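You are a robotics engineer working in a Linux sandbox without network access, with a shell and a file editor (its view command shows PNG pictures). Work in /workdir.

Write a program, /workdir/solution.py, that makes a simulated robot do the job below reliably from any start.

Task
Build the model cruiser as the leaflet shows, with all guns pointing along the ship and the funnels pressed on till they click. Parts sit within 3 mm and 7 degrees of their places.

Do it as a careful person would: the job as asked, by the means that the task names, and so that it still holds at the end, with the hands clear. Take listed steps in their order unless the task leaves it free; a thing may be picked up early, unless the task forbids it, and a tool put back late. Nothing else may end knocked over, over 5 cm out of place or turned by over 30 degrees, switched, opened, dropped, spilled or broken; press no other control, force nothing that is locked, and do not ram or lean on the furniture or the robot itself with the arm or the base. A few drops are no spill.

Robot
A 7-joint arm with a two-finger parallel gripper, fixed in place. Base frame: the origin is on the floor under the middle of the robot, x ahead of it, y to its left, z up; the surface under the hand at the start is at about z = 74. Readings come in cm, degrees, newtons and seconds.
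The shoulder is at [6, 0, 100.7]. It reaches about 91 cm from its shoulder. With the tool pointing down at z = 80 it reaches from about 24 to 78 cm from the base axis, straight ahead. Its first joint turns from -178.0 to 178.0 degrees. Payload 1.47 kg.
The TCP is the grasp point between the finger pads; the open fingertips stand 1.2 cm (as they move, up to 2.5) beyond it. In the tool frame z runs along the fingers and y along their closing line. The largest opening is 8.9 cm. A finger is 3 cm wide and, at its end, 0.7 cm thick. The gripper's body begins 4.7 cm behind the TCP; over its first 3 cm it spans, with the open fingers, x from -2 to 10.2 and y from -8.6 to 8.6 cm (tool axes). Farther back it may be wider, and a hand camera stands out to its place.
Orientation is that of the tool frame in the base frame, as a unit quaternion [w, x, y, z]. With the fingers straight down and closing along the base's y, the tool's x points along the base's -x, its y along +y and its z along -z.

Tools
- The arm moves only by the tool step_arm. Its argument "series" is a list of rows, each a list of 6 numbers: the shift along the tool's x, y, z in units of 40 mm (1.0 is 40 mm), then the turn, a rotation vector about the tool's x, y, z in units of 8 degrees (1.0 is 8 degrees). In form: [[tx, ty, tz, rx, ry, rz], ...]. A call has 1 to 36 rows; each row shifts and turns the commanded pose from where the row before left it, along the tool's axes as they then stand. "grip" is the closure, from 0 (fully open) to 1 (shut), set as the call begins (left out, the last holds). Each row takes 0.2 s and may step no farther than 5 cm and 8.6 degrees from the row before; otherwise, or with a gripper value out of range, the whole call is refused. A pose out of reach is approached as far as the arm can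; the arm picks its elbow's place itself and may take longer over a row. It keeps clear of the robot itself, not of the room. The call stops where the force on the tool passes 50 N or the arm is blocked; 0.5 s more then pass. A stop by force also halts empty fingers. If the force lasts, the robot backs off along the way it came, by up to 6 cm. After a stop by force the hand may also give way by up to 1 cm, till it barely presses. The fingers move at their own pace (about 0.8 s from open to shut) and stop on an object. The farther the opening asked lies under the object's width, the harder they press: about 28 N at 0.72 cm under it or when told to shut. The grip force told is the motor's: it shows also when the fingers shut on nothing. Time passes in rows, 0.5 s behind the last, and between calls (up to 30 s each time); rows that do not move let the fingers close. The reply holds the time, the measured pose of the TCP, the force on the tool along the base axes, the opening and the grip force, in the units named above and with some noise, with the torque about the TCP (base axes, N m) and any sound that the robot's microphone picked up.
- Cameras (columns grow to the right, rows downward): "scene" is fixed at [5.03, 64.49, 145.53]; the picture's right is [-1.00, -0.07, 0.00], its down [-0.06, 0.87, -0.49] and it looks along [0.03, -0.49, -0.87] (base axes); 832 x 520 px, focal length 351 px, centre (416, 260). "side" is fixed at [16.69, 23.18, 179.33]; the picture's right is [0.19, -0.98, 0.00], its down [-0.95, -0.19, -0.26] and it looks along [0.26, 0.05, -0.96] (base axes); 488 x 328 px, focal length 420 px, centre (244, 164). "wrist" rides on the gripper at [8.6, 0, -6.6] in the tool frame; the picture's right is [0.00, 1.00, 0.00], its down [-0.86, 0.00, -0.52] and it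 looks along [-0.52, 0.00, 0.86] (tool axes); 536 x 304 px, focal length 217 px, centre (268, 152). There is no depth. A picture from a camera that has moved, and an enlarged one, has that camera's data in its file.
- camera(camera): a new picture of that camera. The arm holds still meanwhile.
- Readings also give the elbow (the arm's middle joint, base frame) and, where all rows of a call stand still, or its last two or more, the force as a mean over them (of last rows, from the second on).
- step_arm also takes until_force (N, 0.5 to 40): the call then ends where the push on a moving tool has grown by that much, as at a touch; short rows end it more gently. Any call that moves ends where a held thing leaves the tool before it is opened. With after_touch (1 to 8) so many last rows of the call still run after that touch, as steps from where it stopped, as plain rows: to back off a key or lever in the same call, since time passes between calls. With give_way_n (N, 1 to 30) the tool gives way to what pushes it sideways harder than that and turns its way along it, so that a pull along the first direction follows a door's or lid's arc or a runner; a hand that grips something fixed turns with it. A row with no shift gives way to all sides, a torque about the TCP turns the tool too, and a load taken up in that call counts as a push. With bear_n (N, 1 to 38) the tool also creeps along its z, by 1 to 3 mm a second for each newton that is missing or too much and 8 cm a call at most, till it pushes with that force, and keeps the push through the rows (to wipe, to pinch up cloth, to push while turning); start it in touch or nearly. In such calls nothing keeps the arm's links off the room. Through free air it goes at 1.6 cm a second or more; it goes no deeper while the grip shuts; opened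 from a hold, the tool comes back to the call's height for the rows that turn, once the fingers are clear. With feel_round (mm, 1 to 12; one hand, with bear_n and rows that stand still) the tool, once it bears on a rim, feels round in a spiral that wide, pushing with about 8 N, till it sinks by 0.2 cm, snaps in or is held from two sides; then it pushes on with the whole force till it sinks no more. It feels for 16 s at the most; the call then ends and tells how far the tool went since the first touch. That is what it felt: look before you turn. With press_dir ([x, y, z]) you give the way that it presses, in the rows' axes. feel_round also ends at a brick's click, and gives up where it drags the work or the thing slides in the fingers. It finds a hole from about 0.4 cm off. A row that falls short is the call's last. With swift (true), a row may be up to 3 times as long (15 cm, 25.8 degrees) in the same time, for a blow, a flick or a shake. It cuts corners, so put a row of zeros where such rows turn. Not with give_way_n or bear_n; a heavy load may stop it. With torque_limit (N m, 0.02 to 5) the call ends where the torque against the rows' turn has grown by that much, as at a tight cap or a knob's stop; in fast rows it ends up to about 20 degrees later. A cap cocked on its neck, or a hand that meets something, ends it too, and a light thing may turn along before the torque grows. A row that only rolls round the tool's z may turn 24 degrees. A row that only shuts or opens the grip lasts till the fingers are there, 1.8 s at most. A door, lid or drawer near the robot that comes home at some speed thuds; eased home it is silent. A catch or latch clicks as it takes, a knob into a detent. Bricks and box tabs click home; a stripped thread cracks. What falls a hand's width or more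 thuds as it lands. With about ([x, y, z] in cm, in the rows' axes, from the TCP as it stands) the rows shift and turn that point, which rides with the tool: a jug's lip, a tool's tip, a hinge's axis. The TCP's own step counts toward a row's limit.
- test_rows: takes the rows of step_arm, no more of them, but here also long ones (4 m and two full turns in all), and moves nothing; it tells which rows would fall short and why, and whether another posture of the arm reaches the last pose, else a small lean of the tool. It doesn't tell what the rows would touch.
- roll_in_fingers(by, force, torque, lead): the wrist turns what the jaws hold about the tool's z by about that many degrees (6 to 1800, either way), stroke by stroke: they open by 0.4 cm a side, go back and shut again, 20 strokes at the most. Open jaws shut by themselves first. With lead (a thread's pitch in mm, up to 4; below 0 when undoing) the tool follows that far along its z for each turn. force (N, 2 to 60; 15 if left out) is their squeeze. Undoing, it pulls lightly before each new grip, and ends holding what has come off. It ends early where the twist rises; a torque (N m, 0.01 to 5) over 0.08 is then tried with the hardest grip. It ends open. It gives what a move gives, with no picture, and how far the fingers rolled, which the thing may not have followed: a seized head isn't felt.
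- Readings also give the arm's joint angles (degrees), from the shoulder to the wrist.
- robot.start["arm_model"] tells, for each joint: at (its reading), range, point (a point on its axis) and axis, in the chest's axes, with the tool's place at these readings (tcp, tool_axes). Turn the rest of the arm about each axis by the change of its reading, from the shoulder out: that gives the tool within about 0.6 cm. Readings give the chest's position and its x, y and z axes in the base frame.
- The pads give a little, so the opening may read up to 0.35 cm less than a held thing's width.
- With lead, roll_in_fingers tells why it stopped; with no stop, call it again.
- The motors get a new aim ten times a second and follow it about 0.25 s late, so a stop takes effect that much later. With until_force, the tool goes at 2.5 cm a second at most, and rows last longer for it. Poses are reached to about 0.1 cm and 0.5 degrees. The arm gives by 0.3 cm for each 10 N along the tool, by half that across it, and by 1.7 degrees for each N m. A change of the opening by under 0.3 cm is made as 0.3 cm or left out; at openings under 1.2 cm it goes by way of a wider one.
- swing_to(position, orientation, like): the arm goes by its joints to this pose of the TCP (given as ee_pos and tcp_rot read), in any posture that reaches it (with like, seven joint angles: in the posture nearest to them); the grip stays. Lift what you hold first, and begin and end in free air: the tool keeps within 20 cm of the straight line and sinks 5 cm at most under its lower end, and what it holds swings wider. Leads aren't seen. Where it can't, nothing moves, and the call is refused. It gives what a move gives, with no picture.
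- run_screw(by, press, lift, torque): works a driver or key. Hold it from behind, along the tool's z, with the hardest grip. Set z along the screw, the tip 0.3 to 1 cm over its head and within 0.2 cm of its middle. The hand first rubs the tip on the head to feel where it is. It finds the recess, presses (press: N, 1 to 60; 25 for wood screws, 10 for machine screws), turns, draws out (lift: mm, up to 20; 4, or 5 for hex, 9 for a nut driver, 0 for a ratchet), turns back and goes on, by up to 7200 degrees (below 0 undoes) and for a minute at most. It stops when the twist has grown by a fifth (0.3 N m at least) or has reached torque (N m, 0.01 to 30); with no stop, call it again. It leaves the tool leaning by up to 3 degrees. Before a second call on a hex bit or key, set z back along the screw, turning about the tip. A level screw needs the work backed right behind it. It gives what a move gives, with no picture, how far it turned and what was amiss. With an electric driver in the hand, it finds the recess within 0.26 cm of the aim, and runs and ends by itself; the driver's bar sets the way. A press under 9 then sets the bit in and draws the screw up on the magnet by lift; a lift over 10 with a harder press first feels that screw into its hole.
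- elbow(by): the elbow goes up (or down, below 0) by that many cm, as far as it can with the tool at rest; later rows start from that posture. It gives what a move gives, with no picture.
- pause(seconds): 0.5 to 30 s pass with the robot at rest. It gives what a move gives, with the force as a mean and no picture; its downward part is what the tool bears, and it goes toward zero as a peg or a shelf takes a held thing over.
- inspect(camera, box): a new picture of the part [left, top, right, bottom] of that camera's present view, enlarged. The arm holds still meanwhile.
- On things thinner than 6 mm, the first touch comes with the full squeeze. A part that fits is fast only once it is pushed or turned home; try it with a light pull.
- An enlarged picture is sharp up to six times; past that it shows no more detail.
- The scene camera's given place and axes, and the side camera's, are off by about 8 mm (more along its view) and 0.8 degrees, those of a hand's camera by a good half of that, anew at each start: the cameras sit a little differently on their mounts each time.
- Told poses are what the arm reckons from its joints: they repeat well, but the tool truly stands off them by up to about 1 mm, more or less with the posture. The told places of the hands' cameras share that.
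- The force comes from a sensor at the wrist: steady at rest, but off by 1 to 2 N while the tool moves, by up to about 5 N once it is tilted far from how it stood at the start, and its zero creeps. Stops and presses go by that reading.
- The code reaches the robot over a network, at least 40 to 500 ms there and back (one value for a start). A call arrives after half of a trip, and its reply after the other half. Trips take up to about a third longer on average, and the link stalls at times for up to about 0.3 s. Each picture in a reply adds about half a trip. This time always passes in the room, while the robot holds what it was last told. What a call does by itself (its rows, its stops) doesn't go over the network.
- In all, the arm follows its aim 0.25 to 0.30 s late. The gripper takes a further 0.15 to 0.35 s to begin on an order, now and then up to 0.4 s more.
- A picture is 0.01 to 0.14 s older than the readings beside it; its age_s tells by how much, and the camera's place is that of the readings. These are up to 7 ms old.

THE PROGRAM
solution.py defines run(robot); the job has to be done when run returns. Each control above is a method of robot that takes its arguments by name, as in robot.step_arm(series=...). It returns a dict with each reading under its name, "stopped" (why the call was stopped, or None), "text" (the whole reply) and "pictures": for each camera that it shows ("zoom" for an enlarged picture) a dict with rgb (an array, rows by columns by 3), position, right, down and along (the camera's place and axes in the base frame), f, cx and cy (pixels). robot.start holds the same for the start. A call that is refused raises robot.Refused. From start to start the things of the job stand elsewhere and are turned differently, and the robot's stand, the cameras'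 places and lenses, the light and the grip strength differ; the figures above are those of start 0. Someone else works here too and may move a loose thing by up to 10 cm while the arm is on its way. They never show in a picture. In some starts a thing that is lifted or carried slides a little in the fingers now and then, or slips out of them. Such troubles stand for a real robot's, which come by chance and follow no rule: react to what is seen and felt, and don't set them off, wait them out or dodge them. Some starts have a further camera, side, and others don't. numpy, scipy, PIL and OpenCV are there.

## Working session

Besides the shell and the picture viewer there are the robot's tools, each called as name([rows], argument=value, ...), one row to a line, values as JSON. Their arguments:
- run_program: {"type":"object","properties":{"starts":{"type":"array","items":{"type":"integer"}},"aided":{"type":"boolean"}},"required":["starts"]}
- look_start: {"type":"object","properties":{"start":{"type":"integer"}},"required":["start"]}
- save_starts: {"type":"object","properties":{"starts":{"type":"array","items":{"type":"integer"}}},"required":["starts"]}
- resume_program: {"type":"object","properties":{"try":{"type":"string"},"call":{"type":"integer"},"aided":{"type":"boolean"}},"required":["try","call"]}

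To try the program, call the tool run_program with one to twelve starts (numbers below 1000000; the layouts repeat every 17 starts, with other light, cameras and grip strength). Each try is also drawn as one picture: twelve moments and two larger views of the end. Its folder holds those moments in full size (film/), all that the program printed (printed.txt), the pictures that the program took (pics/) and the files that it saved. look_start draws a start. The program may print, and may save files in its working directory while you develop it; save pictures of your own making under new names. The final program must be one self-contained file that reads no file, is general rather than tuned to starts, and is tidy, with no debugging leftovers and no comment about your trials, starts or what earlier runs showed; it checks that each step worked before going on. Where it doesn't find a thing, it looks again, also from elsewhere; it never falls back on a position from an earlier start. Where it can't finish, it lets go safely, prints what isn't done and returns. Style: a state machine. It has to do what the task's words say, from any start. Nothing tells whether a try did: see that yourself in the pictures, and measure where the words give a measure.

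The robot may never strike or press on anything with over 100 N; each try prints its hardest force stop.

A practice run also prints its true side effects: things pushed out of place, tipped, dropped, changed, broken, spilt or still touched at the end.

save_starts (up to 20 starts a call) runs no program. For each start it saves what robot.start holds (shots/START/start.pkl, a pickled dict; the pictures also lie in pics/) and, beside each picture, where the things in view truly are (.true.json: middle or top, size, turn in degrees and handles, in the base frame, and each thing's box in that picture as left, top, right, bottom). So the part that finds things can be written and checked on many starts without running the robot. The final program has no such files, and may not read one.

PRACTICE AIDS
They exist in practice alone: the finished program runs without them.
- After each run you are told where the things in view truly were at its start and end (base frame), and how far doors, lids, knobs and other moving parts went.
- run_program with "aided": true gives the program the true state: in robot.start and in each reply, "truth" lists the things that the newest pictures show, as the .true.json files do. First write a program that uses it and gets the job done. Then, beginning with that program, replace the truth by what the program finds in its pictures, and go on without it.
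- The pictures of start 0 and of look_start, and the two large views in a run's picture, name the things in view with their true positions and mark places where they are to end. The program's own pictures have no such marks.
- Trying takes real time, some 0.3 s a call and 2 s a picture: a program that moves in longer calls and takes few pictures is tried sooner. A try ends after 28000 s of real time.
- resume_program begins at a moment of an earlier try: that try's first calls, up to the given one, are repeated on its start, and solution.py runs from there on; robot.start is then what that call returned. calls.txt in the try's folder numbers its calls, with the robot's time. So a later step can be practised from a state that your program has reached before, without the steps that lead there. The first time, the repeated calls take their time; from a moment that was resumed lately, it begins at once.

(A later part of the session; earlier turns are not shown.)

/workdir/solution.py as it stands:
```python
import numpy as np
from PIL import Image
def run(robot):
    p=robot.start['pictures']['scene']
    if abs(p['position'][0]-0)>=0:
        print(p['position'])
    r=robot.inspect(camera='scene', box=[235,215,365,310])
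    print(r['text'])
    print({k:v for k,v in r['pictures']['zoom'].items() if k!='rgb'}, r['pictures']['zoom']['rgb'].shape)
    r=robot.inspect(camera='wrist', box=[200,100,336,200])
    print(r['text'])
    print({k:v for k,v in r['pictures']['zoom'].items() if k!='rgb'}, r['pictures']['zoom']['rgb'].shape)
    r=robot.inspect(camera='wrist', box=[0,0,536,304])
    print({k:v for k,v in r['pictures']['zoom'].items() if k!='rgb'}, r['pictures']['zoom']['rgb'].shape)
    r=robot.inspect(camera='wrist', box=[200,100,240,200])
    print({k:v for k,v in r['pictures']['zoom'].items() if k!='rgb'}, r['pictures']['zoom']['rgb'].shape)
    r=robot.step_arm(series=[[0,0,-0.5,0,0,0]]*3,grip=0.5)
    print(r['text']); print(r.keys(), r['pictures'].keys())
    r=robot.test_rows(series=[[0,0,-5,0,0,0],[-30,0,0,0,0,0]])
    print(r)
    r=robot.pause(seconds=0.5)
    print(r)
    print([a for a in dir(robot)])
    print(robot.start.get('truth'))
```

run_program(starts=[1], aided=true)

```text
start 1: the program ran to its end; ended at 3 s after 7 calls; force stops 0; side effects: none; picture: runs/002_start1/film.png
truly, at the start (base frame, cm): cruiser hull middle [46.4, 63.5, 78.3], turned -48.0 degrees; small turret middle [25.5, 50.3, 74.7], turned 36.0 degrees; small turret middle [15.9, 52.3, 74.7], turned -85.0 degrees; small turret middle [70.4, 42.5, 74.7], turned 159.0 degrees; small turret middle [67.0, 29.5, 74.7], turned -130.0 degrees; twin turret middle [16.0, 68.4, 74.8], turned -43.0 degrees; lifeboat middle [30.0, 45.5, 74.7], turned -84.0 degrees; twin turret middle [53.3, 37.3, 74.8], turned 102.0 degrees; lifeboat middle [39.2, 41.4, 74.7], turned 128.0 degrees; deckhouse middle [42.1, 51.8, 75.4], turned -36.0 degrees; bridge middle [10.9, 64.6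, 75.0], turned -79.0 degrees; wheelhouse middle [21.9, 53.8, 74.9], turned 21.0 degrees; mast middle [59.9, 31.2, 80.5], turned -45.0 degrees; lookout tub middle [18.3, 59.4, 74.6], turned 61.0 degrees; mast middle [63.3, 34.6, 80.5], turned -45.0 degrees; lookout tub middle [22.2, 63.3, 74.6], turned -99.0 degrees
truly, at the end (base frame, cm): cruiser hull middle [46.4, 63.5, 78.3], turned -48.0 degrees; small turret middle [25.5, 50.3, 74.7], turned 36.0 degrees; small turret middle [15.9, 52.3, 74.7], turned -85.0 degrees; small turret middle [70.4, 42.5, 74.7], turned 159.0 degrees; small turret middle [67.0, 29.5, 74.7], turned -130.0 degrees; twin turret middle [16.0, 68.4, 74.8], turned -43.0 degrees; lifeboat middle [30.0, 45.5, 74.7], turned -84.0 degrees; twin turret middle [53.3, 37.3, 74.8], turned 102.0 degrees; lifeboat middle [39.2, 41.4, 74.7], turned 128.0 degrees; deckhouse middle [42.1, 51.8, 75.4], turned -36.0 degrees; bridge middle [10.9, 64.6, 75.0], turned -79.0 degrees; wheelhouse middle [21.9, 53.8, 74.9], turned 21.0 degrees; mast middle [59.9, 31.2, 80.5], turned -45.0 degrees; lookout tub middle [18.3, 59.4, 74.6], turned 61.0 degrees; mast middle [63.3, 34.6, 80.5], turned -45.0 degrees; lookout tub middle [22.2, 63.3, 74.6], turned -99.0 degrees
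doc__', '__eq__', '__firstlineno__', '__format__', '__ge__', '__getattr__', '__getattribute__', '__getstate__', '__gt__', '__hash__', '__init__', '__init_subclass__', '__le__', '__lt__', '__module__', '__ne__', '__new__', '__reduce__', '__reduce_ex__', '__repr__', '__setattr__', '__sizeof__', '__static_attributes__', '__str__', '__subclasshook__', '__weakref__', '_answer', '_n', 'start']
[{'name': 'cruiser hull', 'centre': [46.4, 63.5, 78.3], 'size': [50.0, 10.0, 8.6], 'yaw': -48.0, 'tilt': 0, 'foot_top_z': [74.0, 82.6]}, {'name': 'small turret', 'centre': [25.5, 50.3, 74.7], 'size': [4.3, 1.9, 1.5], 'yaw': 36.0, 'tilt': 0, 'foot_top_z': [74.0, 75.5]}, {'name': 'small turret', 'centre': [15.9, 52.3, 74.7], 'size': [4.3, 1.9, 1.5], 'yaw': -85.0, 'tilt': 0, 'foot_top_z': [74.0, 75.5]}, {'name': 'small turret', 'centre': [70.4, 42.5, 74.7], 'size': [4.3, 1.9, 1.5], 'yaw': 159.0, 'tilt': 0, 'foot_top_z': [74.0, 75.5]}, {'name': 'small turret', 'centre': [67.0, 29.5, 74.7], 'size': [4.3, 1.9, 1.5], 'yaw': -130.0, 'tilt': 0, 'foot_top_z': [74.0, 75.5]}, {'name': 'twin turret', 'centre': [16.0, 68.4, 74.8], 'size': [7.1, 3.0, 1.7], 'yaw': -43.0, 'tilt': 0, 'foot_top_z': [74.0, 75.7]}, {'name': 'lifeboat', 'centre': [30.0, 45.5, 74.7], 'size': [5.3, 1.6, 1.5], 'yaw': -84.0, 'tilt': 0, 'foot_top_z': [74.0, 75.5]}, {'name': 'twin turret', 'centre': [53.3, 37.3, 74.8], 'size': [7.1, 3.0, 1.7], 'yaw': 102.0, 'tilt': 0, 'foot_top_z': [74.0, 75.7]}, {'name': 'lifeboat', 'centre': [39.2, 41.4, 74.7], 'size': [5.3, 1.6, 1.5], 'yaw': 128.0, 'tilt': 0, 'foot_top_z': [74.0, 75.5]}, {'name': 'deckhouse', 'centre': [42.1, 51.8, 75.4], 'size': [22.3, 3.9, 2.8], 'yaw': -36.0, 'tilt': 0, 'foot_top_z': [74.0, 76.8]}, {'name': 'bridge', 'centre': [10.9, 64.6, 75.0], 'size': [3.5, 5.2, 2.1], 'yaw':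 -79.0, 'tilt': 0, 'foot_top_z': [74.0, 76.1]}, {'name': 'wheelhouse', 'centre': [21.9, 53.8, 74.9], 'size': [2.1, 2.7, 1.7], 'yaw': 21.0, 'tilt': 0, 'foot_top_z': [74.0, 75.7]}, {'name': 'mast', 'centre': [59.9, 31.2, 80.5], 'size': [0.7, 0.7, 12.2], 'yaw': -45.0, 'tilt': 0, 'foot_top_z': [74.4, 86.6]}, {'name': 'lookout tub', 'centre': [18.3, 59.4, 74.6], 'size': [2.2, 2.2, 1.3], 'yaw': 61.0, 'tilt': 0, 'foot_top_z': [74.0, 75.3]}, {'name': 'mast', 'centre': [63.3, 34.6, 80.5], 'size': [0.7, 0.7, 12.2], 'yaw': -45.0, 'tilt': 0, 'foot_top_z': [74.4, 86.6]}, {'name': 'lookout tub', 'centre': [22.2, 63.3, 74.6], 'size': [2.2, 2.2, 1.3], 'yaw': -99.0, 'tilt': 0, 'foot_top_z': [74.0, 75.3]}]
```

```bash
cd /workdir; ls -R runs | head -50; cat runs/002_start1/calls.txt; cut -c1-900 runs/002_start1/printed.txt
```

```text
runs:
002_start1

runs/002_start1:
calls.txt
film
film.png
pics
printed.txt
solution.py

runs/002_start1/film:
00_0s.png
01_0s.png
02_0s.png
03_0s.png
04_0s.png
05_0s.png
06_3s.png
07_3s.png
08_3s.png
09_3s.png
10_3s.png
11_3s.png

runs/002_start1/pics:
000_scene.json
000_scene.png
000_side.json
000_side.png
000_wrist.json
000_wrist.png
001_zoom.json
001_zoom.png
002_zoom.json
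002_zoom.png
003_zoom.json
003_zoom.png
004_zoom.json
004_zoom.png
1 0.1 s inspect
2 0.1 s inspect
3 0.2 s inspect
4 0.3 s inspect
5 1.5 s step_arm
6 1.6 s test_rows
7 2.6 s pause
[ 22.82 -63.8  130.  ]
5.47 times; it has an f, cx and cy of its own
{'position': array([ 22.82, -63.8 , 130.  ]), 'right': array([ 0.8276, -0.5613,  0.    ]), 'down': array([-0.1683, -0.2481, -0.954 ]), 'along': array([ 0.5355,  0.7895, -0.2998]), 'f': 2187.9, 'cx': 1050.9, 'cy': 246.3, 'age_s': 0.032} (520, 832, 3)
3.04 times; it has an f, cx and cy of its own
{'position': array([ 27.19,  39.65, 116.23]), 'right': array([ 1.e-03,  1.e+00, -1.e-04]), 'down': array([ 8.562e-01, -7.000e-04,  5.166e-01]), 'along': array([ 5.166e-01, -5.000e-04, -8.562e-01]), 'f': 659.2, 'cx': 268.0, 'cy': 158.1, 'age_s': 0.042} (304, 536, 3)
{'position': array([ 27.19,  39.65, 116.23]), 'right': array([ 1.e-03,  1.e+00, -1.e-04]), 'down': array([ 8.562e-01, -7.000e-04,  5.166e-01]), 'along': array([ 5.166e-01, -5.000e-04, -8.562e-01]), 'f': 216.8, 'cx': 268.0, 'cy': 152.0, 'age_s': 0.045} (304, 536, 3)
{'position': array([ 27.19,  39.65, 116.23]), 'right': array([ 0.001,  1.   , -0.   ]), 'down': array([ 8.562e-01, -8.000e-04,  5.165e-01]), 'along': array([ 5.165e-01, -5.000e-04, -8.562e-01]), 'f': 659.2, 'cx': 413.9, 'cy': 158.1, 'age_s': 0.025} (304, 536, 3)
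t: 1.5
ee_pos: [35.77, 39.58, 115.61]
tcp_rot: [0.0, 0.0, 1.0, -0.001]
wrist_force: [0.1, -0.2, -0.4]
moment: [0.03, 0.02, 0.0]
gripper_width: 4.4
gripper_force: 0.0
joint angles: [52.2, 6.7, 1.0, 77.6, -0.2, 95.8, -126.8]
elbow: [11.2, 6.89, 129.19]
joints allow a turn about the tool's z of: [300.0, -50.0]
chest position: [0.01, 0.0, 100.68]
chest axes: [[1.0, 0.0, 0.0], [0.0, 1.0, -0.0001], [0.0, 0.0001, 1.0]]
dict_keys(['stopped', 'text', 't', 'ee_pos', 'tcp_rot', 'wrist_force', 'moment', 'gripper_width', 'gripper_force', 'joint angles', 'elbow', "joints allow a turn about the tool's z of", 'chest position', 'chest axes', 'truth', 'pictures']) dict_keys([])
{'stopped': None, 'text': 'would fall short: row 1, 2 (row 1: the arm is stretched; short by 10.1 cm and 0.0 degrees; no clear posture reaches the last pose from here)', 'would fall short': 'row 1, 2 (row 1: the arm is stretched; short by 10.1 cm and 0.0 degrees; no clear posture reaches the last pose from here)', 'truth': [{'name': 'cruiser hull', 'centre': [46.4, 63.5, 78.3], 'size': [50.0, 10.0, 8.6], 'yaw': -48.0, 'tilt': 0, 'foot_top_z': [74.0, 82.6]}, {'name': 'small turret', 'centre': [25.5, 50.3, 74.7], 'size': [4.3, 1.9, 1.5], 'yaw': 36.0, 'tilt': 0, 'foot_top_z': [74.0, 75.5]}, {'name': 'small turret', 'centre': [15.9, 52.3, 74.7], 'size': [4.3, 1.9, 1.5], 'yaw': -85.0, 'tilt': 0, 'foot_top_z': [74.0, 75.5]}, {'name': 'small turret', 'centre': [70.4, 42.5, 74.7], 'size': [4.3, 1.9, 1.5], 'yaw': 159.0, 'tilt': 0, 'foot_top_z': [74.0, 75.5]}, {'name': 'small turret', 'centre': [6
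{'stopped': None, 'text': 't: 2.6\nee_pos: [35.77, 39.58, 115.63]\ntcp_rot: [0.0, 0.0, 1.0, -0.001]\nwrist_force: [0.1, -0.5, -0.1]\nmean force: [0.03, -0.45, -0.12]\nmoment: [0.08, 0.01, 0.0]\ngripper_width: 4.4\ngripper_force: 0.1\njoint angles: [52.2, 6.7, 1.0, 77.5, -0.2, 95.8, -126.8]\nelbow: [11.2, 6.89, 129.19]\nchest position: [0.01, 0.0, 100.68]\nchest axes: [[1.0, 0.0, 0.0], [0.0, 1.0, 0.0], [0.0, 0.0, 1.0]]', 't': 2.6, 'ee_pos': [35.77, 39.58, 115.63], 'tcp_rot': [0.0, 0.0, 1.0, -0.001], 'wrist_force': [0.1, -0.5, -0.1], 'mean force': [0.03, -0.45, -0.12], 'moment': [0.08, 0.01, 0.0], 'gripper_width': 4.4, 'gripper_force': 0.1, 'joint angles': [52.2, 6.7, 1.0, 77.5, -0.2, 95.8, -126.8], 'elbow': [11.2, 6.89, 129.19], 'chest position': [0.01, 0.0, 100.68], 'chest axes': [[1.0, 0.0, 0.0], [0.0, 1.0, 0.0], [0.0, 0.0, 1.0]], 'truth': [{'name': 'cruiser hull', 'centre': [46.4, 63.5
['Refused', '__class__', '__delattr__', '__dict__', '__dir__', '__doc__', '__eq__', '__firstlineno__', '__format__', '__ge__', '__getattr__', '__getattribute__', '__getstate__', '__gt__', '__hash__', '__init__', '__init_subclass__', '__le__', '__lt__', '__module__', '__ne__', '__new__', '__reduce__', '__reduce_ex__', '__repr__', '__setattr__', '__sizeof__', '__static_attributes__', '__str__', '__subclasshook__', '__weakref__', '_answer', '_n', 'start']
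[{'name': 'cruiser hull', 'centre': [46.4, 63.5, 78.3], 'size': [50.0, 10.0, 8.6], 'yaw': -48.0, 'tilt': 0, 'foot_top_z': [74.0, 82.6]}, {'name': 'small turret', 'centre': [25.5, 50.3, 74.7], 'size': [4.3, 1.9, 1.5], 'yaw': 36.0, 'tilt': 0, 'foot_top_z': [74.0, 75.5]}, {'name': 'small turret', 'centre': [15.9, 52.3, 74.7], 'size': [4.3, 1.9, 1.5], 'yaw': -85.0, 'tilt': 0, 'foot_top_z': [74.0, 75.5]}, {'name': 'small turret', 'centre': [70.4, 42.5, 74.7], 'size': [4.3, 1.9, 1.5], 'yaw': 159.0, 'tilt': 0, 'foot_top_z': [74.0, 75.5]}, {'name': 'small turret', 'centre': [67.0, 29.5, 74.7], 'size': [4.3, 1.9, 1.5], 'yaw': -130.0, 'tilt': 0, 'foot_top_z': [74.0, 75.5]}, {'name': 'twin turret', 'centre': [16.0, 68.4, 74.8], 'size': [7.1, 3.0, 1.7], 'yaw': -43.0, 'tilt': 0, 'foot_top_z': [74.0, 75.7]}, {'name': 'lifeboat', 'centre': [30.0, 45.5, 74.7], 'size': [5.3, 1.6, 1.5], 'yaw': -84.0, 'til
```

View /workdir/runs/002_start1/pics/001_zoom.png

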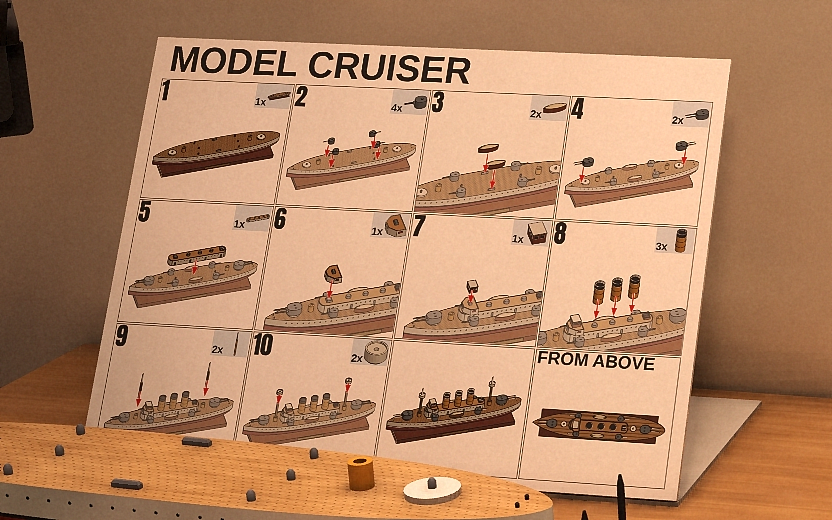

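View /workdir/runs/002_start1/film.png

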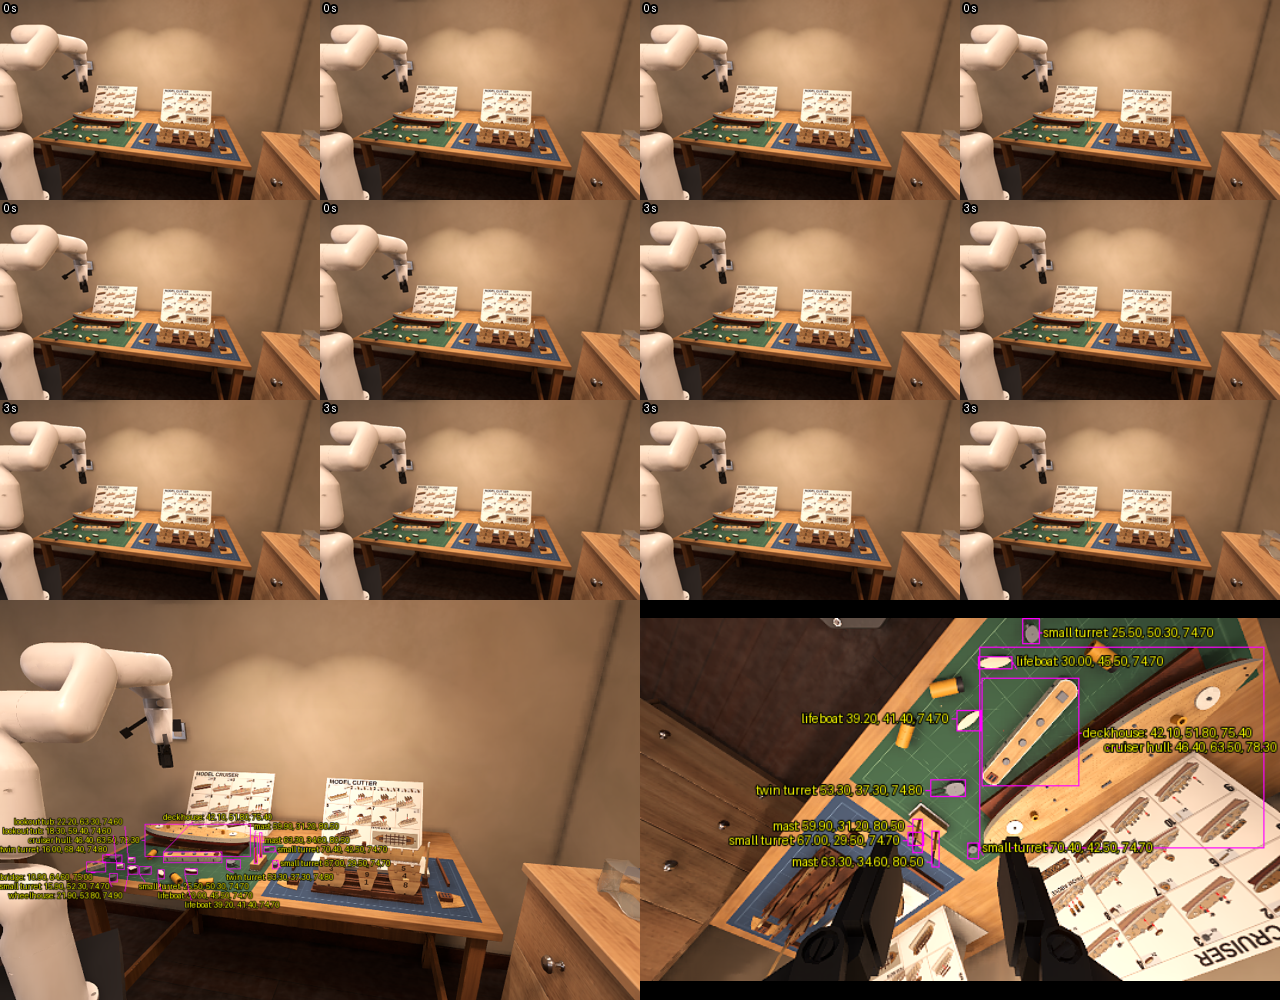

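```bash
cd /workdir; mkdir -p dev; cat > dev/xlib.py <<'EOF'
import numpy as np, pickle
from scipy.spatial.transform import Rotation as Rot
D=np.pi/180
def rotz(a): return Rot.from_rotvec([0,0,a*D]).as_matrix()
def tool(psi,lean=0.0):
    return rotz(psi)@np.diag([-1.,1,-1])@Rot.from_rotvec([0,-lean*D,0]).as_matrix()
CAM=np.array([8.6,0,-6.6])
class X:
    def __init__(s,robot):
        s.r=robot; s.log=[]; s.take(robot.start)
    def take(s,r):
        s.last=r
        if 'ee_pos' in r:
            s.p=np.array(r['ee_pos'],float); q=r['tcp_rot']; s.R=Rot.from_quat([q[1],q[2],q[3],q[0]]).as_matrix()
        return r
    def rows(s,p,R,step=3.0,turn=7.0,p0=None,R0=None):
        p0=s.p if p0 is None else p0; R0=s.R if R0 is None else R0
        rv=Rot.from_matrix(R0.T@R).as_rotvec()
        n=max(1,int(np.ceil(max(np.linalg.norm(p-p0)/step,np.linalg.norm(rv)/D/turn))))
        out=[]; Rk=R0
        for i in range(n):
            out.append(list(Rk.T@(p-p0)/n/4)+list(rv/n/D/8)); Rk=Rk@Rot.from_rotvec(rv/n).as_matrix()
        return [[float(v) for v in r] for r in out]
    def go(s,p,R=None,step=3.0,say=False,**kw):
        p=np.array(p,float); R=s.R if R is None else R
        rows=s.rows(p,R,step)
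        while rows:
            r=s.take(s.r.step_arm(series=rows[:36],**kw)); rows=rows[36:]
            if r['stopped']: print('stopped',r['stopped']); break
        e=np.linalg.norm(s.p-p); a=Rot.from_matrix(s.R.T@R).magnitude()/D
        if say or e>0.3: print('go',p.round(2),'err',(s.p-p).round(2),'ang %.2f'%a,r['joint angles'],r['wrist_force'],r['gripper_width'])
        return r
    def view(s,target,psi,dist,lean=0):
        R=tool(psi,lean); along=R@np.array([-0.5173,0,0.8559])
        return s.go(np.array(target)-along*dist-R@CAM,R)
    def proj(s,P):
        c=s.p+s.R@CAM; v=s.R.T@(np.array(P)-c)
        z=v@[-0.5173,0,0.8559]; return np.array([268+216.8*v[1]/z,152+216.8*(v@[-0.8559,0,-0.5173])/z])
    def zoom(s,P,k,cam='wrist'):
        u=s.proj(P); w,h=268/k,152/k
        u=np.clip(u,[w,h],[536-w,304-h])
        return s.r.inspect(camera='wrist',box=[float(u[0]-w),float(u[1]-h),float(u[0]+w),float(u[1]+h)])
    def zoomfix(s,cam,P,k):
        c=s.r.start['pictures'][cam]; v=np.array(P)-c['position']; z=v@c['along']
        u=np.array([c['cx']+c['f']*(v@c['right'])/z,c['cy']+c['f']*(v@c['down'])/z]); w,h=c['cx']/k,c['cy']/k
        u=np.clip(u,[w,h],[2*c['cx']-w,2*c['cy']-h])
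        return s.r.inspect(camera=cam,box=[float(u[0]-w),float(u[1]-h),float(u[0]+w),float(u[1]+h)])
EOF
cat > dev/e1.py <<'EOF'
def run(robot):
    x=X(robot)
    H=np.array([47.2,46.6,0]); ax=np.array([0.7071,-0.7071,0]); n=np.array([0.7071,0.7071,0])
    x.go([45,20,108],tool(0))
    # leaflet
    R=tool(35,15)
    print(R.round(2))
    x.go(H-n*2+[0,0,104],R,say=True)
    robot.camera(camera='wrist')
    robot.camera(camera='scene')
    for r in range(3):
        for c in range(4):
            robot.inspect(camera='wrist',box=[90+c*90,50+r*70,90+c*90+125,50+r*70+72])
EOF
cat dev/xlib.py dev/e1.py > solution.py
python3 - <<'EOF'
import json,glob,numpy as np
for s in range(17):
    al={}
    for f in glob.glob(f'/workdir/shots/{s}/pics/*.true.json'):
        for t in json.load(open(f))['things']:
            al[(t['name'],tuple(t['centre']))]=t
    h=[t for t in al.values() if 'hull' in t['name']][0]
    c=np.array(h['centre'][:2]); a=np.radians(h['yaw']); ax=np.array([np.cos(a),np.sin(a)]); n=np.array([-ax[1],ax[0]])
    r=lambda p: np.hypot(p[0]-6,p[1])
    print(s,'hull r %.1f %.1f %.1f'%(r(c-17.5*ax),r(c),r(c+17.5*ax)),'far:',[(t['name'][:7],round(r(t['centre']))) for t in al.values() if r(t['centre'])>69 and t is not h],'near hull:',[(t['name'][:7],round((t['centre'][:2]-c)@ax),round((t['centre'][:2]-c)@n,1)) for t in al.values() if (t['centre'][:2]-c)@n>-9.5 and t is not h and abs((t['centre'][:2]-c)@ax)<27])
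EOF
```

```text
0 hull r 65.6 62.2 63.6 far: [('small t', 77), ('lookout', 74)] near hull: [('small t', 26, np.float64(11.2)), ('twin tu', -17, np.float64(-8.9)), ('lookout', -18, np.float64(8.3))]
1 hull r 81.7 75.3 72.6 far: [('small t', 77), ('twin tu', 69)] near hull: []
2 hull r 69.9 68.3 71.1 far: [('small t', 83), ('twin tu', 78)] near hull: [('small t', -26, np.float64(10.9))]
3 hull r 69.5 66.6 68.2 far: [('small t', 80)] near hull: []
4 hull r 71.0 66.8 66.9 far: [] near hull: []
5 hull r 69.5 66.6 68.2 far: [('small t', 71), ('twin tu', 84), ('mast', 71), ('mast', 75)] near hull: []
6 hull r 73.8 69.9 70.3 far: [('small t', 70)] near hull: []
7 hull r 69.5 66.6 68.2 far: [] near hull: [('lookout', 23, np.float64(-8.8))]
8 hull r 54.0 49.9 51.8 far: [] near hull: [('small t', 18, np.float64(10.1)), ('twin tu', -1, np.float64(10.3))]
9 hull r 66.4 62.0 62.3 far: [('small t', 74), ('lifeboa', 75), ('lookout', 71)] near hull: [('small t', -18, np.float64(8.5)), ('lifeboa', 22, np.float64(11.6))]
10 hull r 70.6 66.8 67.5 far: [('small t', 81), ('lookout', 77)] near hull: [('lifeboa', 1, np.float64(-9.0)), ('lookout', -5, np.float64(9.6))]
11 hull r 71.1 67.0 67.4 far: [('twin tu', 81), ('twin tu', 77), ('wheelho', 81), ('lookout', 70)] near hull: [('small t', 18, np.float64(-9.4)), ('twin tu', -23, np.float64(8.5))]
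12 hull r 62.3 62.0 66.4 far: [('small t', 76), ('twin tu', 72)] near hull: [('small t', -26, np.float64(-8.2)), ('twin tu', -20, np.float64(8.9))]
13 hull r 66.4 62.0 62.3 far: [('small t', 70), ('lifeboa', 74), ('bridge', 80), ('wheelho', 74), ('lookout', 72)] near hull: [('lifeboa', -13, np.float64(9.3)), ('lookout', 20, np.float64(9.3))]
14 hull r 69.5 66.6 68.2 far: [('small t', 71), ('bridge', 81), ('lookout', 76)] near hull: [('bridge', -26, np.float64(9.2)), ('lookout', -5, np.float64(8.8))]
15 hull r 63.0 60.2 62.3 far: [] near hull: []
16 hull r 71.1 67.0 67.4 far: [('lifeboa', 78), ('twin tu', 78)] near hull: [('lifeboa', -10, np.float64(9.5))]
```

run_program(starts=[0])

```text
start 0: the program ran to its end; ended at 7 s after 16 calls; force stops 0; side effects: none; picture: runs/003_start0/film.png
truly, at the start (base frame, cm): cruiser hull middle [47.2, 46.6, 78.3], turned -45.0 degrees; small turret middle [23.2, 65.5, 74.7], turned -143.0 degrees; small turret middle [32.9, 24.4, 74.7], turned -87.0 degrees; small turret middle [73.5, 36.1, 74.7], turned -130.0 degrees; small turret middle [50.6, 5.7, 74.7], turned -49.0 degrees; twin turret middle [29.1, 52.1, 74.8], turned 128.0 degrees; lifeboat middle [15.1, 45.4, 74.7], turned 131.0 degrees; twin turret middle [63.3, 18.4, 74.8], turned 140.0 degrees; lifeboat middle [57.6, 6.8, 74.7], turned 34.0 degrees; deckhouse middle [37.4, 35.0, 75.4], turned -31.0 degrees; bridge middle [19.7, 61.0, 75.0], turned -136.0 degrees; wheelhouse middle [24.3, 35.0, 74.9], turned 135.0 degrees; mast middle [50.8, 20.2, 80.5], turned -44.0 degrees; lookout tub middle [66.3, 12.1, 74.6], turned 41.0 degrees; mast middle [54.2, 23.7, 80.5], turned -44.0 degrees; lookout tub middle [40.7, 64.9, 74.6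], turned -130.0 degrees
truly, at the end (base frame, cm): cruiser hull middle [47.2, 46.6, 78.3], turned -45.0 degrees; small turret middle [23.2, 65.5, 74.7], turned -143.0 degrees; small turret middle [32.9, 24.4, 74.7], turned -87.0 degrees; small turret middle [73.5, 36.1, 74.7], turned -130.0 degrees; small turret middle [50.6, 5.7, 74.7], turned -49.0 degrees; twin turret middle [29.1, 52.1, 74.8], turned 128.0 degrees; lifeboat middle [15.1, 45.4, 74.7], turned 131.0 degrees; twin turret middle [63.3, 18.4, 74.8], turned 140.0 degrees; lifeboat middle [57.6, 6.8, 74.7], turned 34.0 degrees; deckhouse middle [37.4, 35.0, 75.4], turned -31.0 degrees; bridge middle [19.7, 61.0, 75.0], turned -136.0 degrees; wheelhouse middle [24.3, 35.0, 74.9], turned 135.0 degrees; mast middle [50.8, 20.2, 80.5], turned -44.0 degrees; lookout tub middle [66.3, 12.1, 74.6], turned 41.0 degrees; mast middle [54.2, 23.7, 80.5], turned -44.0 degrees; lookout tub middle [40.7, 64.9, 74.6], turned -130.0 degrees
[[-0.79 -0.57  0.21]
 [-0.55  0.82  0.15]
 [-0.26  0.   -0.97]]
go [ 45.79  45.19 104.  ] err [-0.1   0.03  0.01] ang 0.20 [94.7, 19.6, -53.0, 92.9, 14.8, 60.9, -175.4] [0.2, -0.1, -0.1] 8.88
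```

```bash
cd /workdir; cat > dev/mont.py <<'EOF'
import sys,cv2,numpy as np,os
# usage: mont.py cols scale files...
cols=int(sys.argv[1]); sc=float(sys.argv[2]); fs=sys.argv[3:]
ims=[cv2.imread(f) for f in fs]
w,h=int(ims[0].shape[1]*sc),int(ims[0].shape[0]*sc)
out=[]
for f,i in zip(fs,ims):
    i=cv2.resize(i,(w,h),interpolation=cv2.INTER_AREA if i.shape[1]>w else cv2.INTER_CUBIC)
    cv2.putText(i,os.path.basename(f)[:-4][:14],(2,12),0,0.45,(255,0,255),1); out.append(i)
while len(out)%cols: out.append(np.zeros_like(out[0]))
cv2.imwrite('/workdir/v/m.png',np.vstack([np.hstack(out[i:i+cols]) for i in range(0,len(out),cols)]))
EOF
ls runs/003_start0/pics/*.png | tr '\n' ' '; python3 dev/mont.py 2 1 runs/003_start0/pics/003_wrist.png runs/003_start0/pics/004_scene.png
```

```text
runs/003_start0/pics/000_scene.png runs/003_start0/pics/000_side.png runs/003_start0/pics/000_wrist.png runs/003_start0/pics/003_wrist.png runs/003_start0/pics/004_scene.png runs/003_start0/pics/005_zoom.png runs/003_start0/pics/006_zoom.png runs/003_start0/pics/007_zoom.png runs/003_start0/pics/008_zoom.png runs/003_start0/pics/009_zoom.png runs/003_start0/pics/010_zoom.png runs/003_start0/pics/011_zoom.png runs/003_start0/pics/012_zoom.png runs/003_start0/pics/013_zoom.png runs/003_start0/pics/014_zoom.png runs/003_start0/pics/015_zoom.png runs/003_start0/pics/016_zoom.png 
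```

View /workdir/v/m.png

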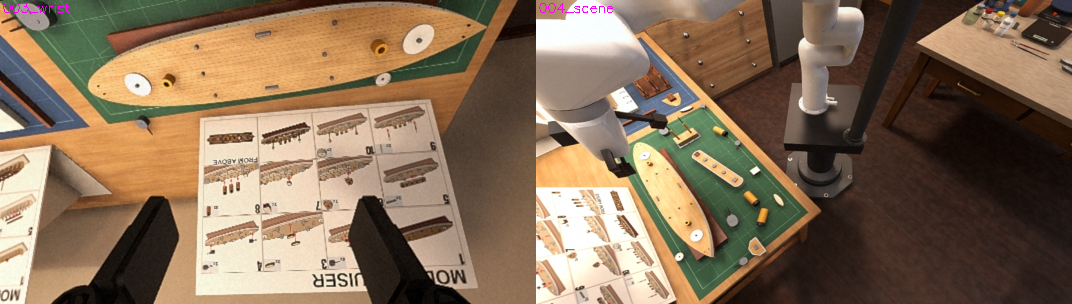

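```bash
cd /workdir; python3 - <<'EOF'
import cv2,numpy as np
ims=[cv2.imread(f'runs/003_start0/pics/{i:03d}_zoom.png')[::-1,::-1] for i in (16,15,14,12,11,10,8,7,6)]
cv2.imwrite('v/m.png',np.vstack([np.hstack(ims[i:i+3]) for i in (0,3,6)]))
EOF
```

```text
(no output)
```

View /workdir/v/m.png

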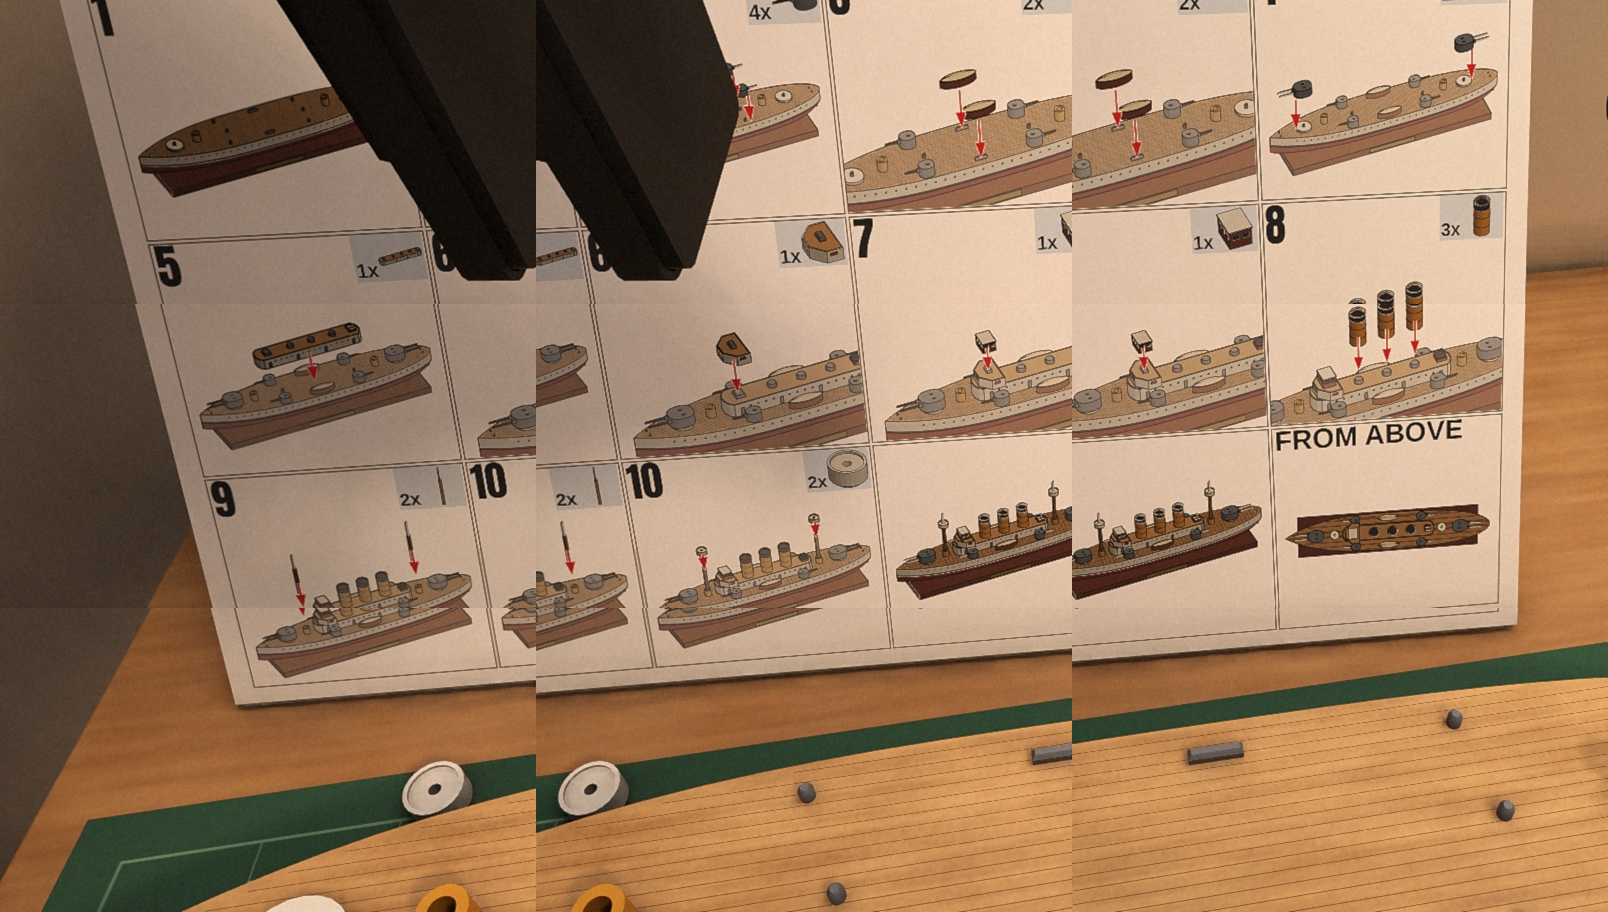

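```bash
cd /workdir; python3 - <<'EOF'
import json,numpy as np
c=json.load(open('runs/003_start0/pics/003_wrist.json'))
def ray(c,u,v): return np.array(c['along'])+np.array(c['right'])*(u-c['cx'])/c['f']+np.array(c['down'])*(v-c['cy'])/c['f']
def onz(c,u,v,z): r=ray(c,u,v); p=np.array(c['position']); return p+r*(z-p[2])/r[2]
H=np.array([47.2,46.6,0]); ax=np.array([0.7071,-0.7071,0]); n=np.array([0.7071,0.7071,0])
def tri(cs,uvs):
    A=np.zeros((3,3));b=np.zeros(3)
    for c,uv in zip(cs,uvs):
        r=ray(c,*uv); r/=np.linalg.norm(r); M=np.eye(3)-np.outer(r,r); A+=M; b+=M@c['position']
    return np.linalg.solve(A,b)
for u,v in [(200,117),(431,99)]:
    p=onz(c,u,v,74); print(p,(p-H)@ax,(p-H)@n)
s=json.load(open('shots/0/pics/000_side.json'))
# top corners: on the plane ax=const
for (u,v),a in [((195,294),None),((480,290),None)]:
    r=ray(c,u,v)
    for t in (35,38,41,44): p=np.array(c['position'])+r*t; print(t,p.round(1),((p-H)@ax).round(1),((p-H)@n).round(1))
sc=json.load(open('shots/0/pics/000_scene.json'))
for uv in [(329,325),(352,372),(287,225)]: print('funnel',onz(sc,*uv,75))
EOF
```

```text
[66.09913201 43.30533354 74.        ] 15.693234896031294 11.033917587573841
[38.22520635 75.97387375 74.        ] -27.116342715050905 14.42418953905937
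35 [ 77.9  53.4 100.4] 16.9 26.5
38 [81.4 54.6 99.7] 18.5 29.8
41 [84.9 55.8 99. ] 20.1 33.1
44 [88.3 57.  98.4] 21.7 36.4
35 [51.1 90.8 99.9] -28.5 34.0
38 [52.3 95.2 99.2] -30.8 38.0
41 [53.5 99.6 98.4] -33.1 41.9
44 [ 54.6 104.   97.7] -35.3 45.9
funnel [24.78863361 41.6485771  75.        ]
funnel [18.49789667 50.78838615 75.        ]
funnel [39.82561663 17.23067759 75.        ]
```

```bash
cd /workdir; cat > dev/e1.py <<'EOF'
def run(robot):
    x=X(robot)
    H=np.array([47.2,46.6,0]); ax=np.array([0.7071,-0.7071,0]); n=np.array([0.7071,0.7071,0])
    x.go([45,20,108],tool(0))
    def leaf(u,v):
        a=np.array([38.2,76,74]); b=np.array([66.1,43.3,74]); up=np.array([12.5,11.0,26.5])
        return a+(b-a)*u+up*v
    for u,v in [(0.38,0.76),(0.38,0.47),(0.62,0.47),(0.62,0.17),(0.87,0.15),(0.87,0.47)]:
        x.view(leaf(u,v),10,24,15)
        x.zoom(leaf(u,v),3.6)
    x.go([45,20,108],tool(-30))
    P={'small':[32.9,24.4,74.7],'twin':[29.1,52.1,74.8],'boat':[15.1,45.4,74.7],'bridge':[19.7,61,75],'wheel':[24.3,35,74.9],'tub':[66.3,12.1,74.6],'funnel':[24.8,41.6,75]}
    for psi in (-30,-120,-210):
        for k,p in P.items():
            x.go([x.p[0],x.p[1],98])
            R=tool(psi); x.go([p[0],p[1],98],R)
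            x.view(p,psi,24)
            x.zoom(p,6)
            print(psi,k,end=';')
EOF
cat dev/xlib.py dev/e1.py > solution.py
```

```text
(no output)
```

run_program(starts=[0])

```text
start 0: the program ran to its end; ended at 141 s after 98 calls; force stops 0; side effects: none; picture: runs/004_start0/film.png
truly, at the start (base frame, cm): cruiser hull middle [47.2, 46.6, 78.3], turned -45.0 degrees; small turret middle [23.2, 65.5, 74.7], turned -143.0 degrees; small turret middle [32.9, 24.4, 74.7], turned -87.0 degrees; small turret middle [73.5, 36.1, 74.7], turned -130.0 degrees; small turret middle [50.6, 5.7, 74.7], turned -49.0 degrees; twin turret middle [29.1, 52.1, 74.8], turned 128.0 degrees; lifeboat middle [15.1, 45.4, 74.7], turned 131.0 degrees; twin turret middle [63.3, 18.4, 74.8], turned 140.0 degrees; lifeboat middle [57.6, 6.8, 74.7], turned 34.0 degrees; deckhouse middle [37.4, 35.0, 75.4], turned -31.0 degrees; bridge middle [19.7, 61.0, 75.0], turned -136.0 degrees; wheelhouse middle [24.3, 35.0, 74.9], turned 135.0 degrees; mast middle [50.8, 20.2, 80.5], turned -44.0 degrees; lookout tub middle [66.3, 12.1, 74.6], turned 41.0 degrees; mast middle [54.2, 23.7, 80.5], turned -44.0 degrees; lookout tub middle [40.7, 64.9, 74.6], turned -130.0 degrees
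truly, at the end (base frame, cm): cruiser hull middle [47.2, 46.6, 78.3], turned -45.0 degrees; small turret middle [23.2, 65.5, 74.7], turned -143.0 degrees; small turret middle [32.9, 24.4, 74.7], turned -87.0 degrees; small turret middle [73.5, 36.1, 74.7], turned -130.0 degrees; small turret middle [50.6, 5.7, 74.7], turned -49.0 degrees; twin turret middle [29.1, 52.1, 74.8], turned 128.0 degrees; lifeboat middle [15.1, 45.4, 74.7], turned 131.0 degrees; twin turret middle [63.3, 18.4, 74.8], turned 140.0 degrees; lifeboat middle [57.6, 6.8, 74.7], turned 34.0 degrees; deckhouse middle [37.4, 35.0, 75.4], turned -31.0 degrees; bridge middle [19.7, 61.0, 75.0], turned -136.0 degrees; wheelhouse middle [24.3, 35.0, 74.9], turned 135.0 degrees; mast middle [50.8, 20.2, 80.5], turned -44.0 degrees; lookout tub middle [66.3, 12.1, 74.6], turned 41.0 degrees; mast middle [54.2, 23.7, 80.5], turned -44.0 degrees; lookout tub middle [40.7, 64.9, 74.6], turned -130.0 degrees
go [ 51.12  70.67 106.62] err [ -2.32 -17.69   0.58] ang 6.33 [62.0, 55.9, -45.3, 21.3, 32.3, 100.2, -141.8] [0.0, 0.1, 0.1] 8.88
go [47.49 67.48 98.93] err [  1.2  -13.83   7.6 ] ang 5.89 [62.7, 55.9, -43.5, 22.6, 30.4, 98.6, -141.5] [-0.1, -0.2, 0.1] 8.88
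go [54.19 59.63 98.93] err [-4.67 -5.14  6.23] ang 4.62 [61.9, 58.1, -43.0, 20.9, 30.3, 96.7, -141.4] [0.0, -0.1, -0.3] 8.88
go [61.17 51.45 98.93] err [-0.54 -0.49 -1.07] ang 0.36 [52.9, 63.5, -33.7, 24.4, 22.3, 82.3, -150.3] [-0.1, 0.4, -0.2] 8.88
-30 small;-30 twin;-30 boat;-30 bridge;-30 wheel;-30 tub;-30 funnel;-120 small;-120 twin;-120 boat;-120 bridge;-120 wheel;-120 tub;-120 funnel;-210 small;-210 twin;-210 boat;-210 bridge;-210 wheel;-210 tub;-210 funnel;
```

```bash
cd /workdir; python3 - <<'EOF'
import cv2,numpy as np,glob
fs=sorted(glob.glob('runs/004_start0/pics/*zoom.png'))
ims=[cv2.imread(f)[::-1,::-1] for f in fs[:6]]
cv2.imwrite('v/m.png',np.vstack([np.hstack(ims[i:i+3]) for i in (0,3)]))
ims=[cv2.imread(f)[:,68:468] for f in fs[6:]]
cv2.imwrite('v/m2.png',np.vstack([np.hstack([ims[r*7+c] for c in range(4)]) for r in range(3)]))
cv2.imwrite('v/m3.png',np.vstack([np.hstack([ims[r*7+c] for c in range(4,7)]) for r in range(3)]))
EOF
```

```text
(no output)
```

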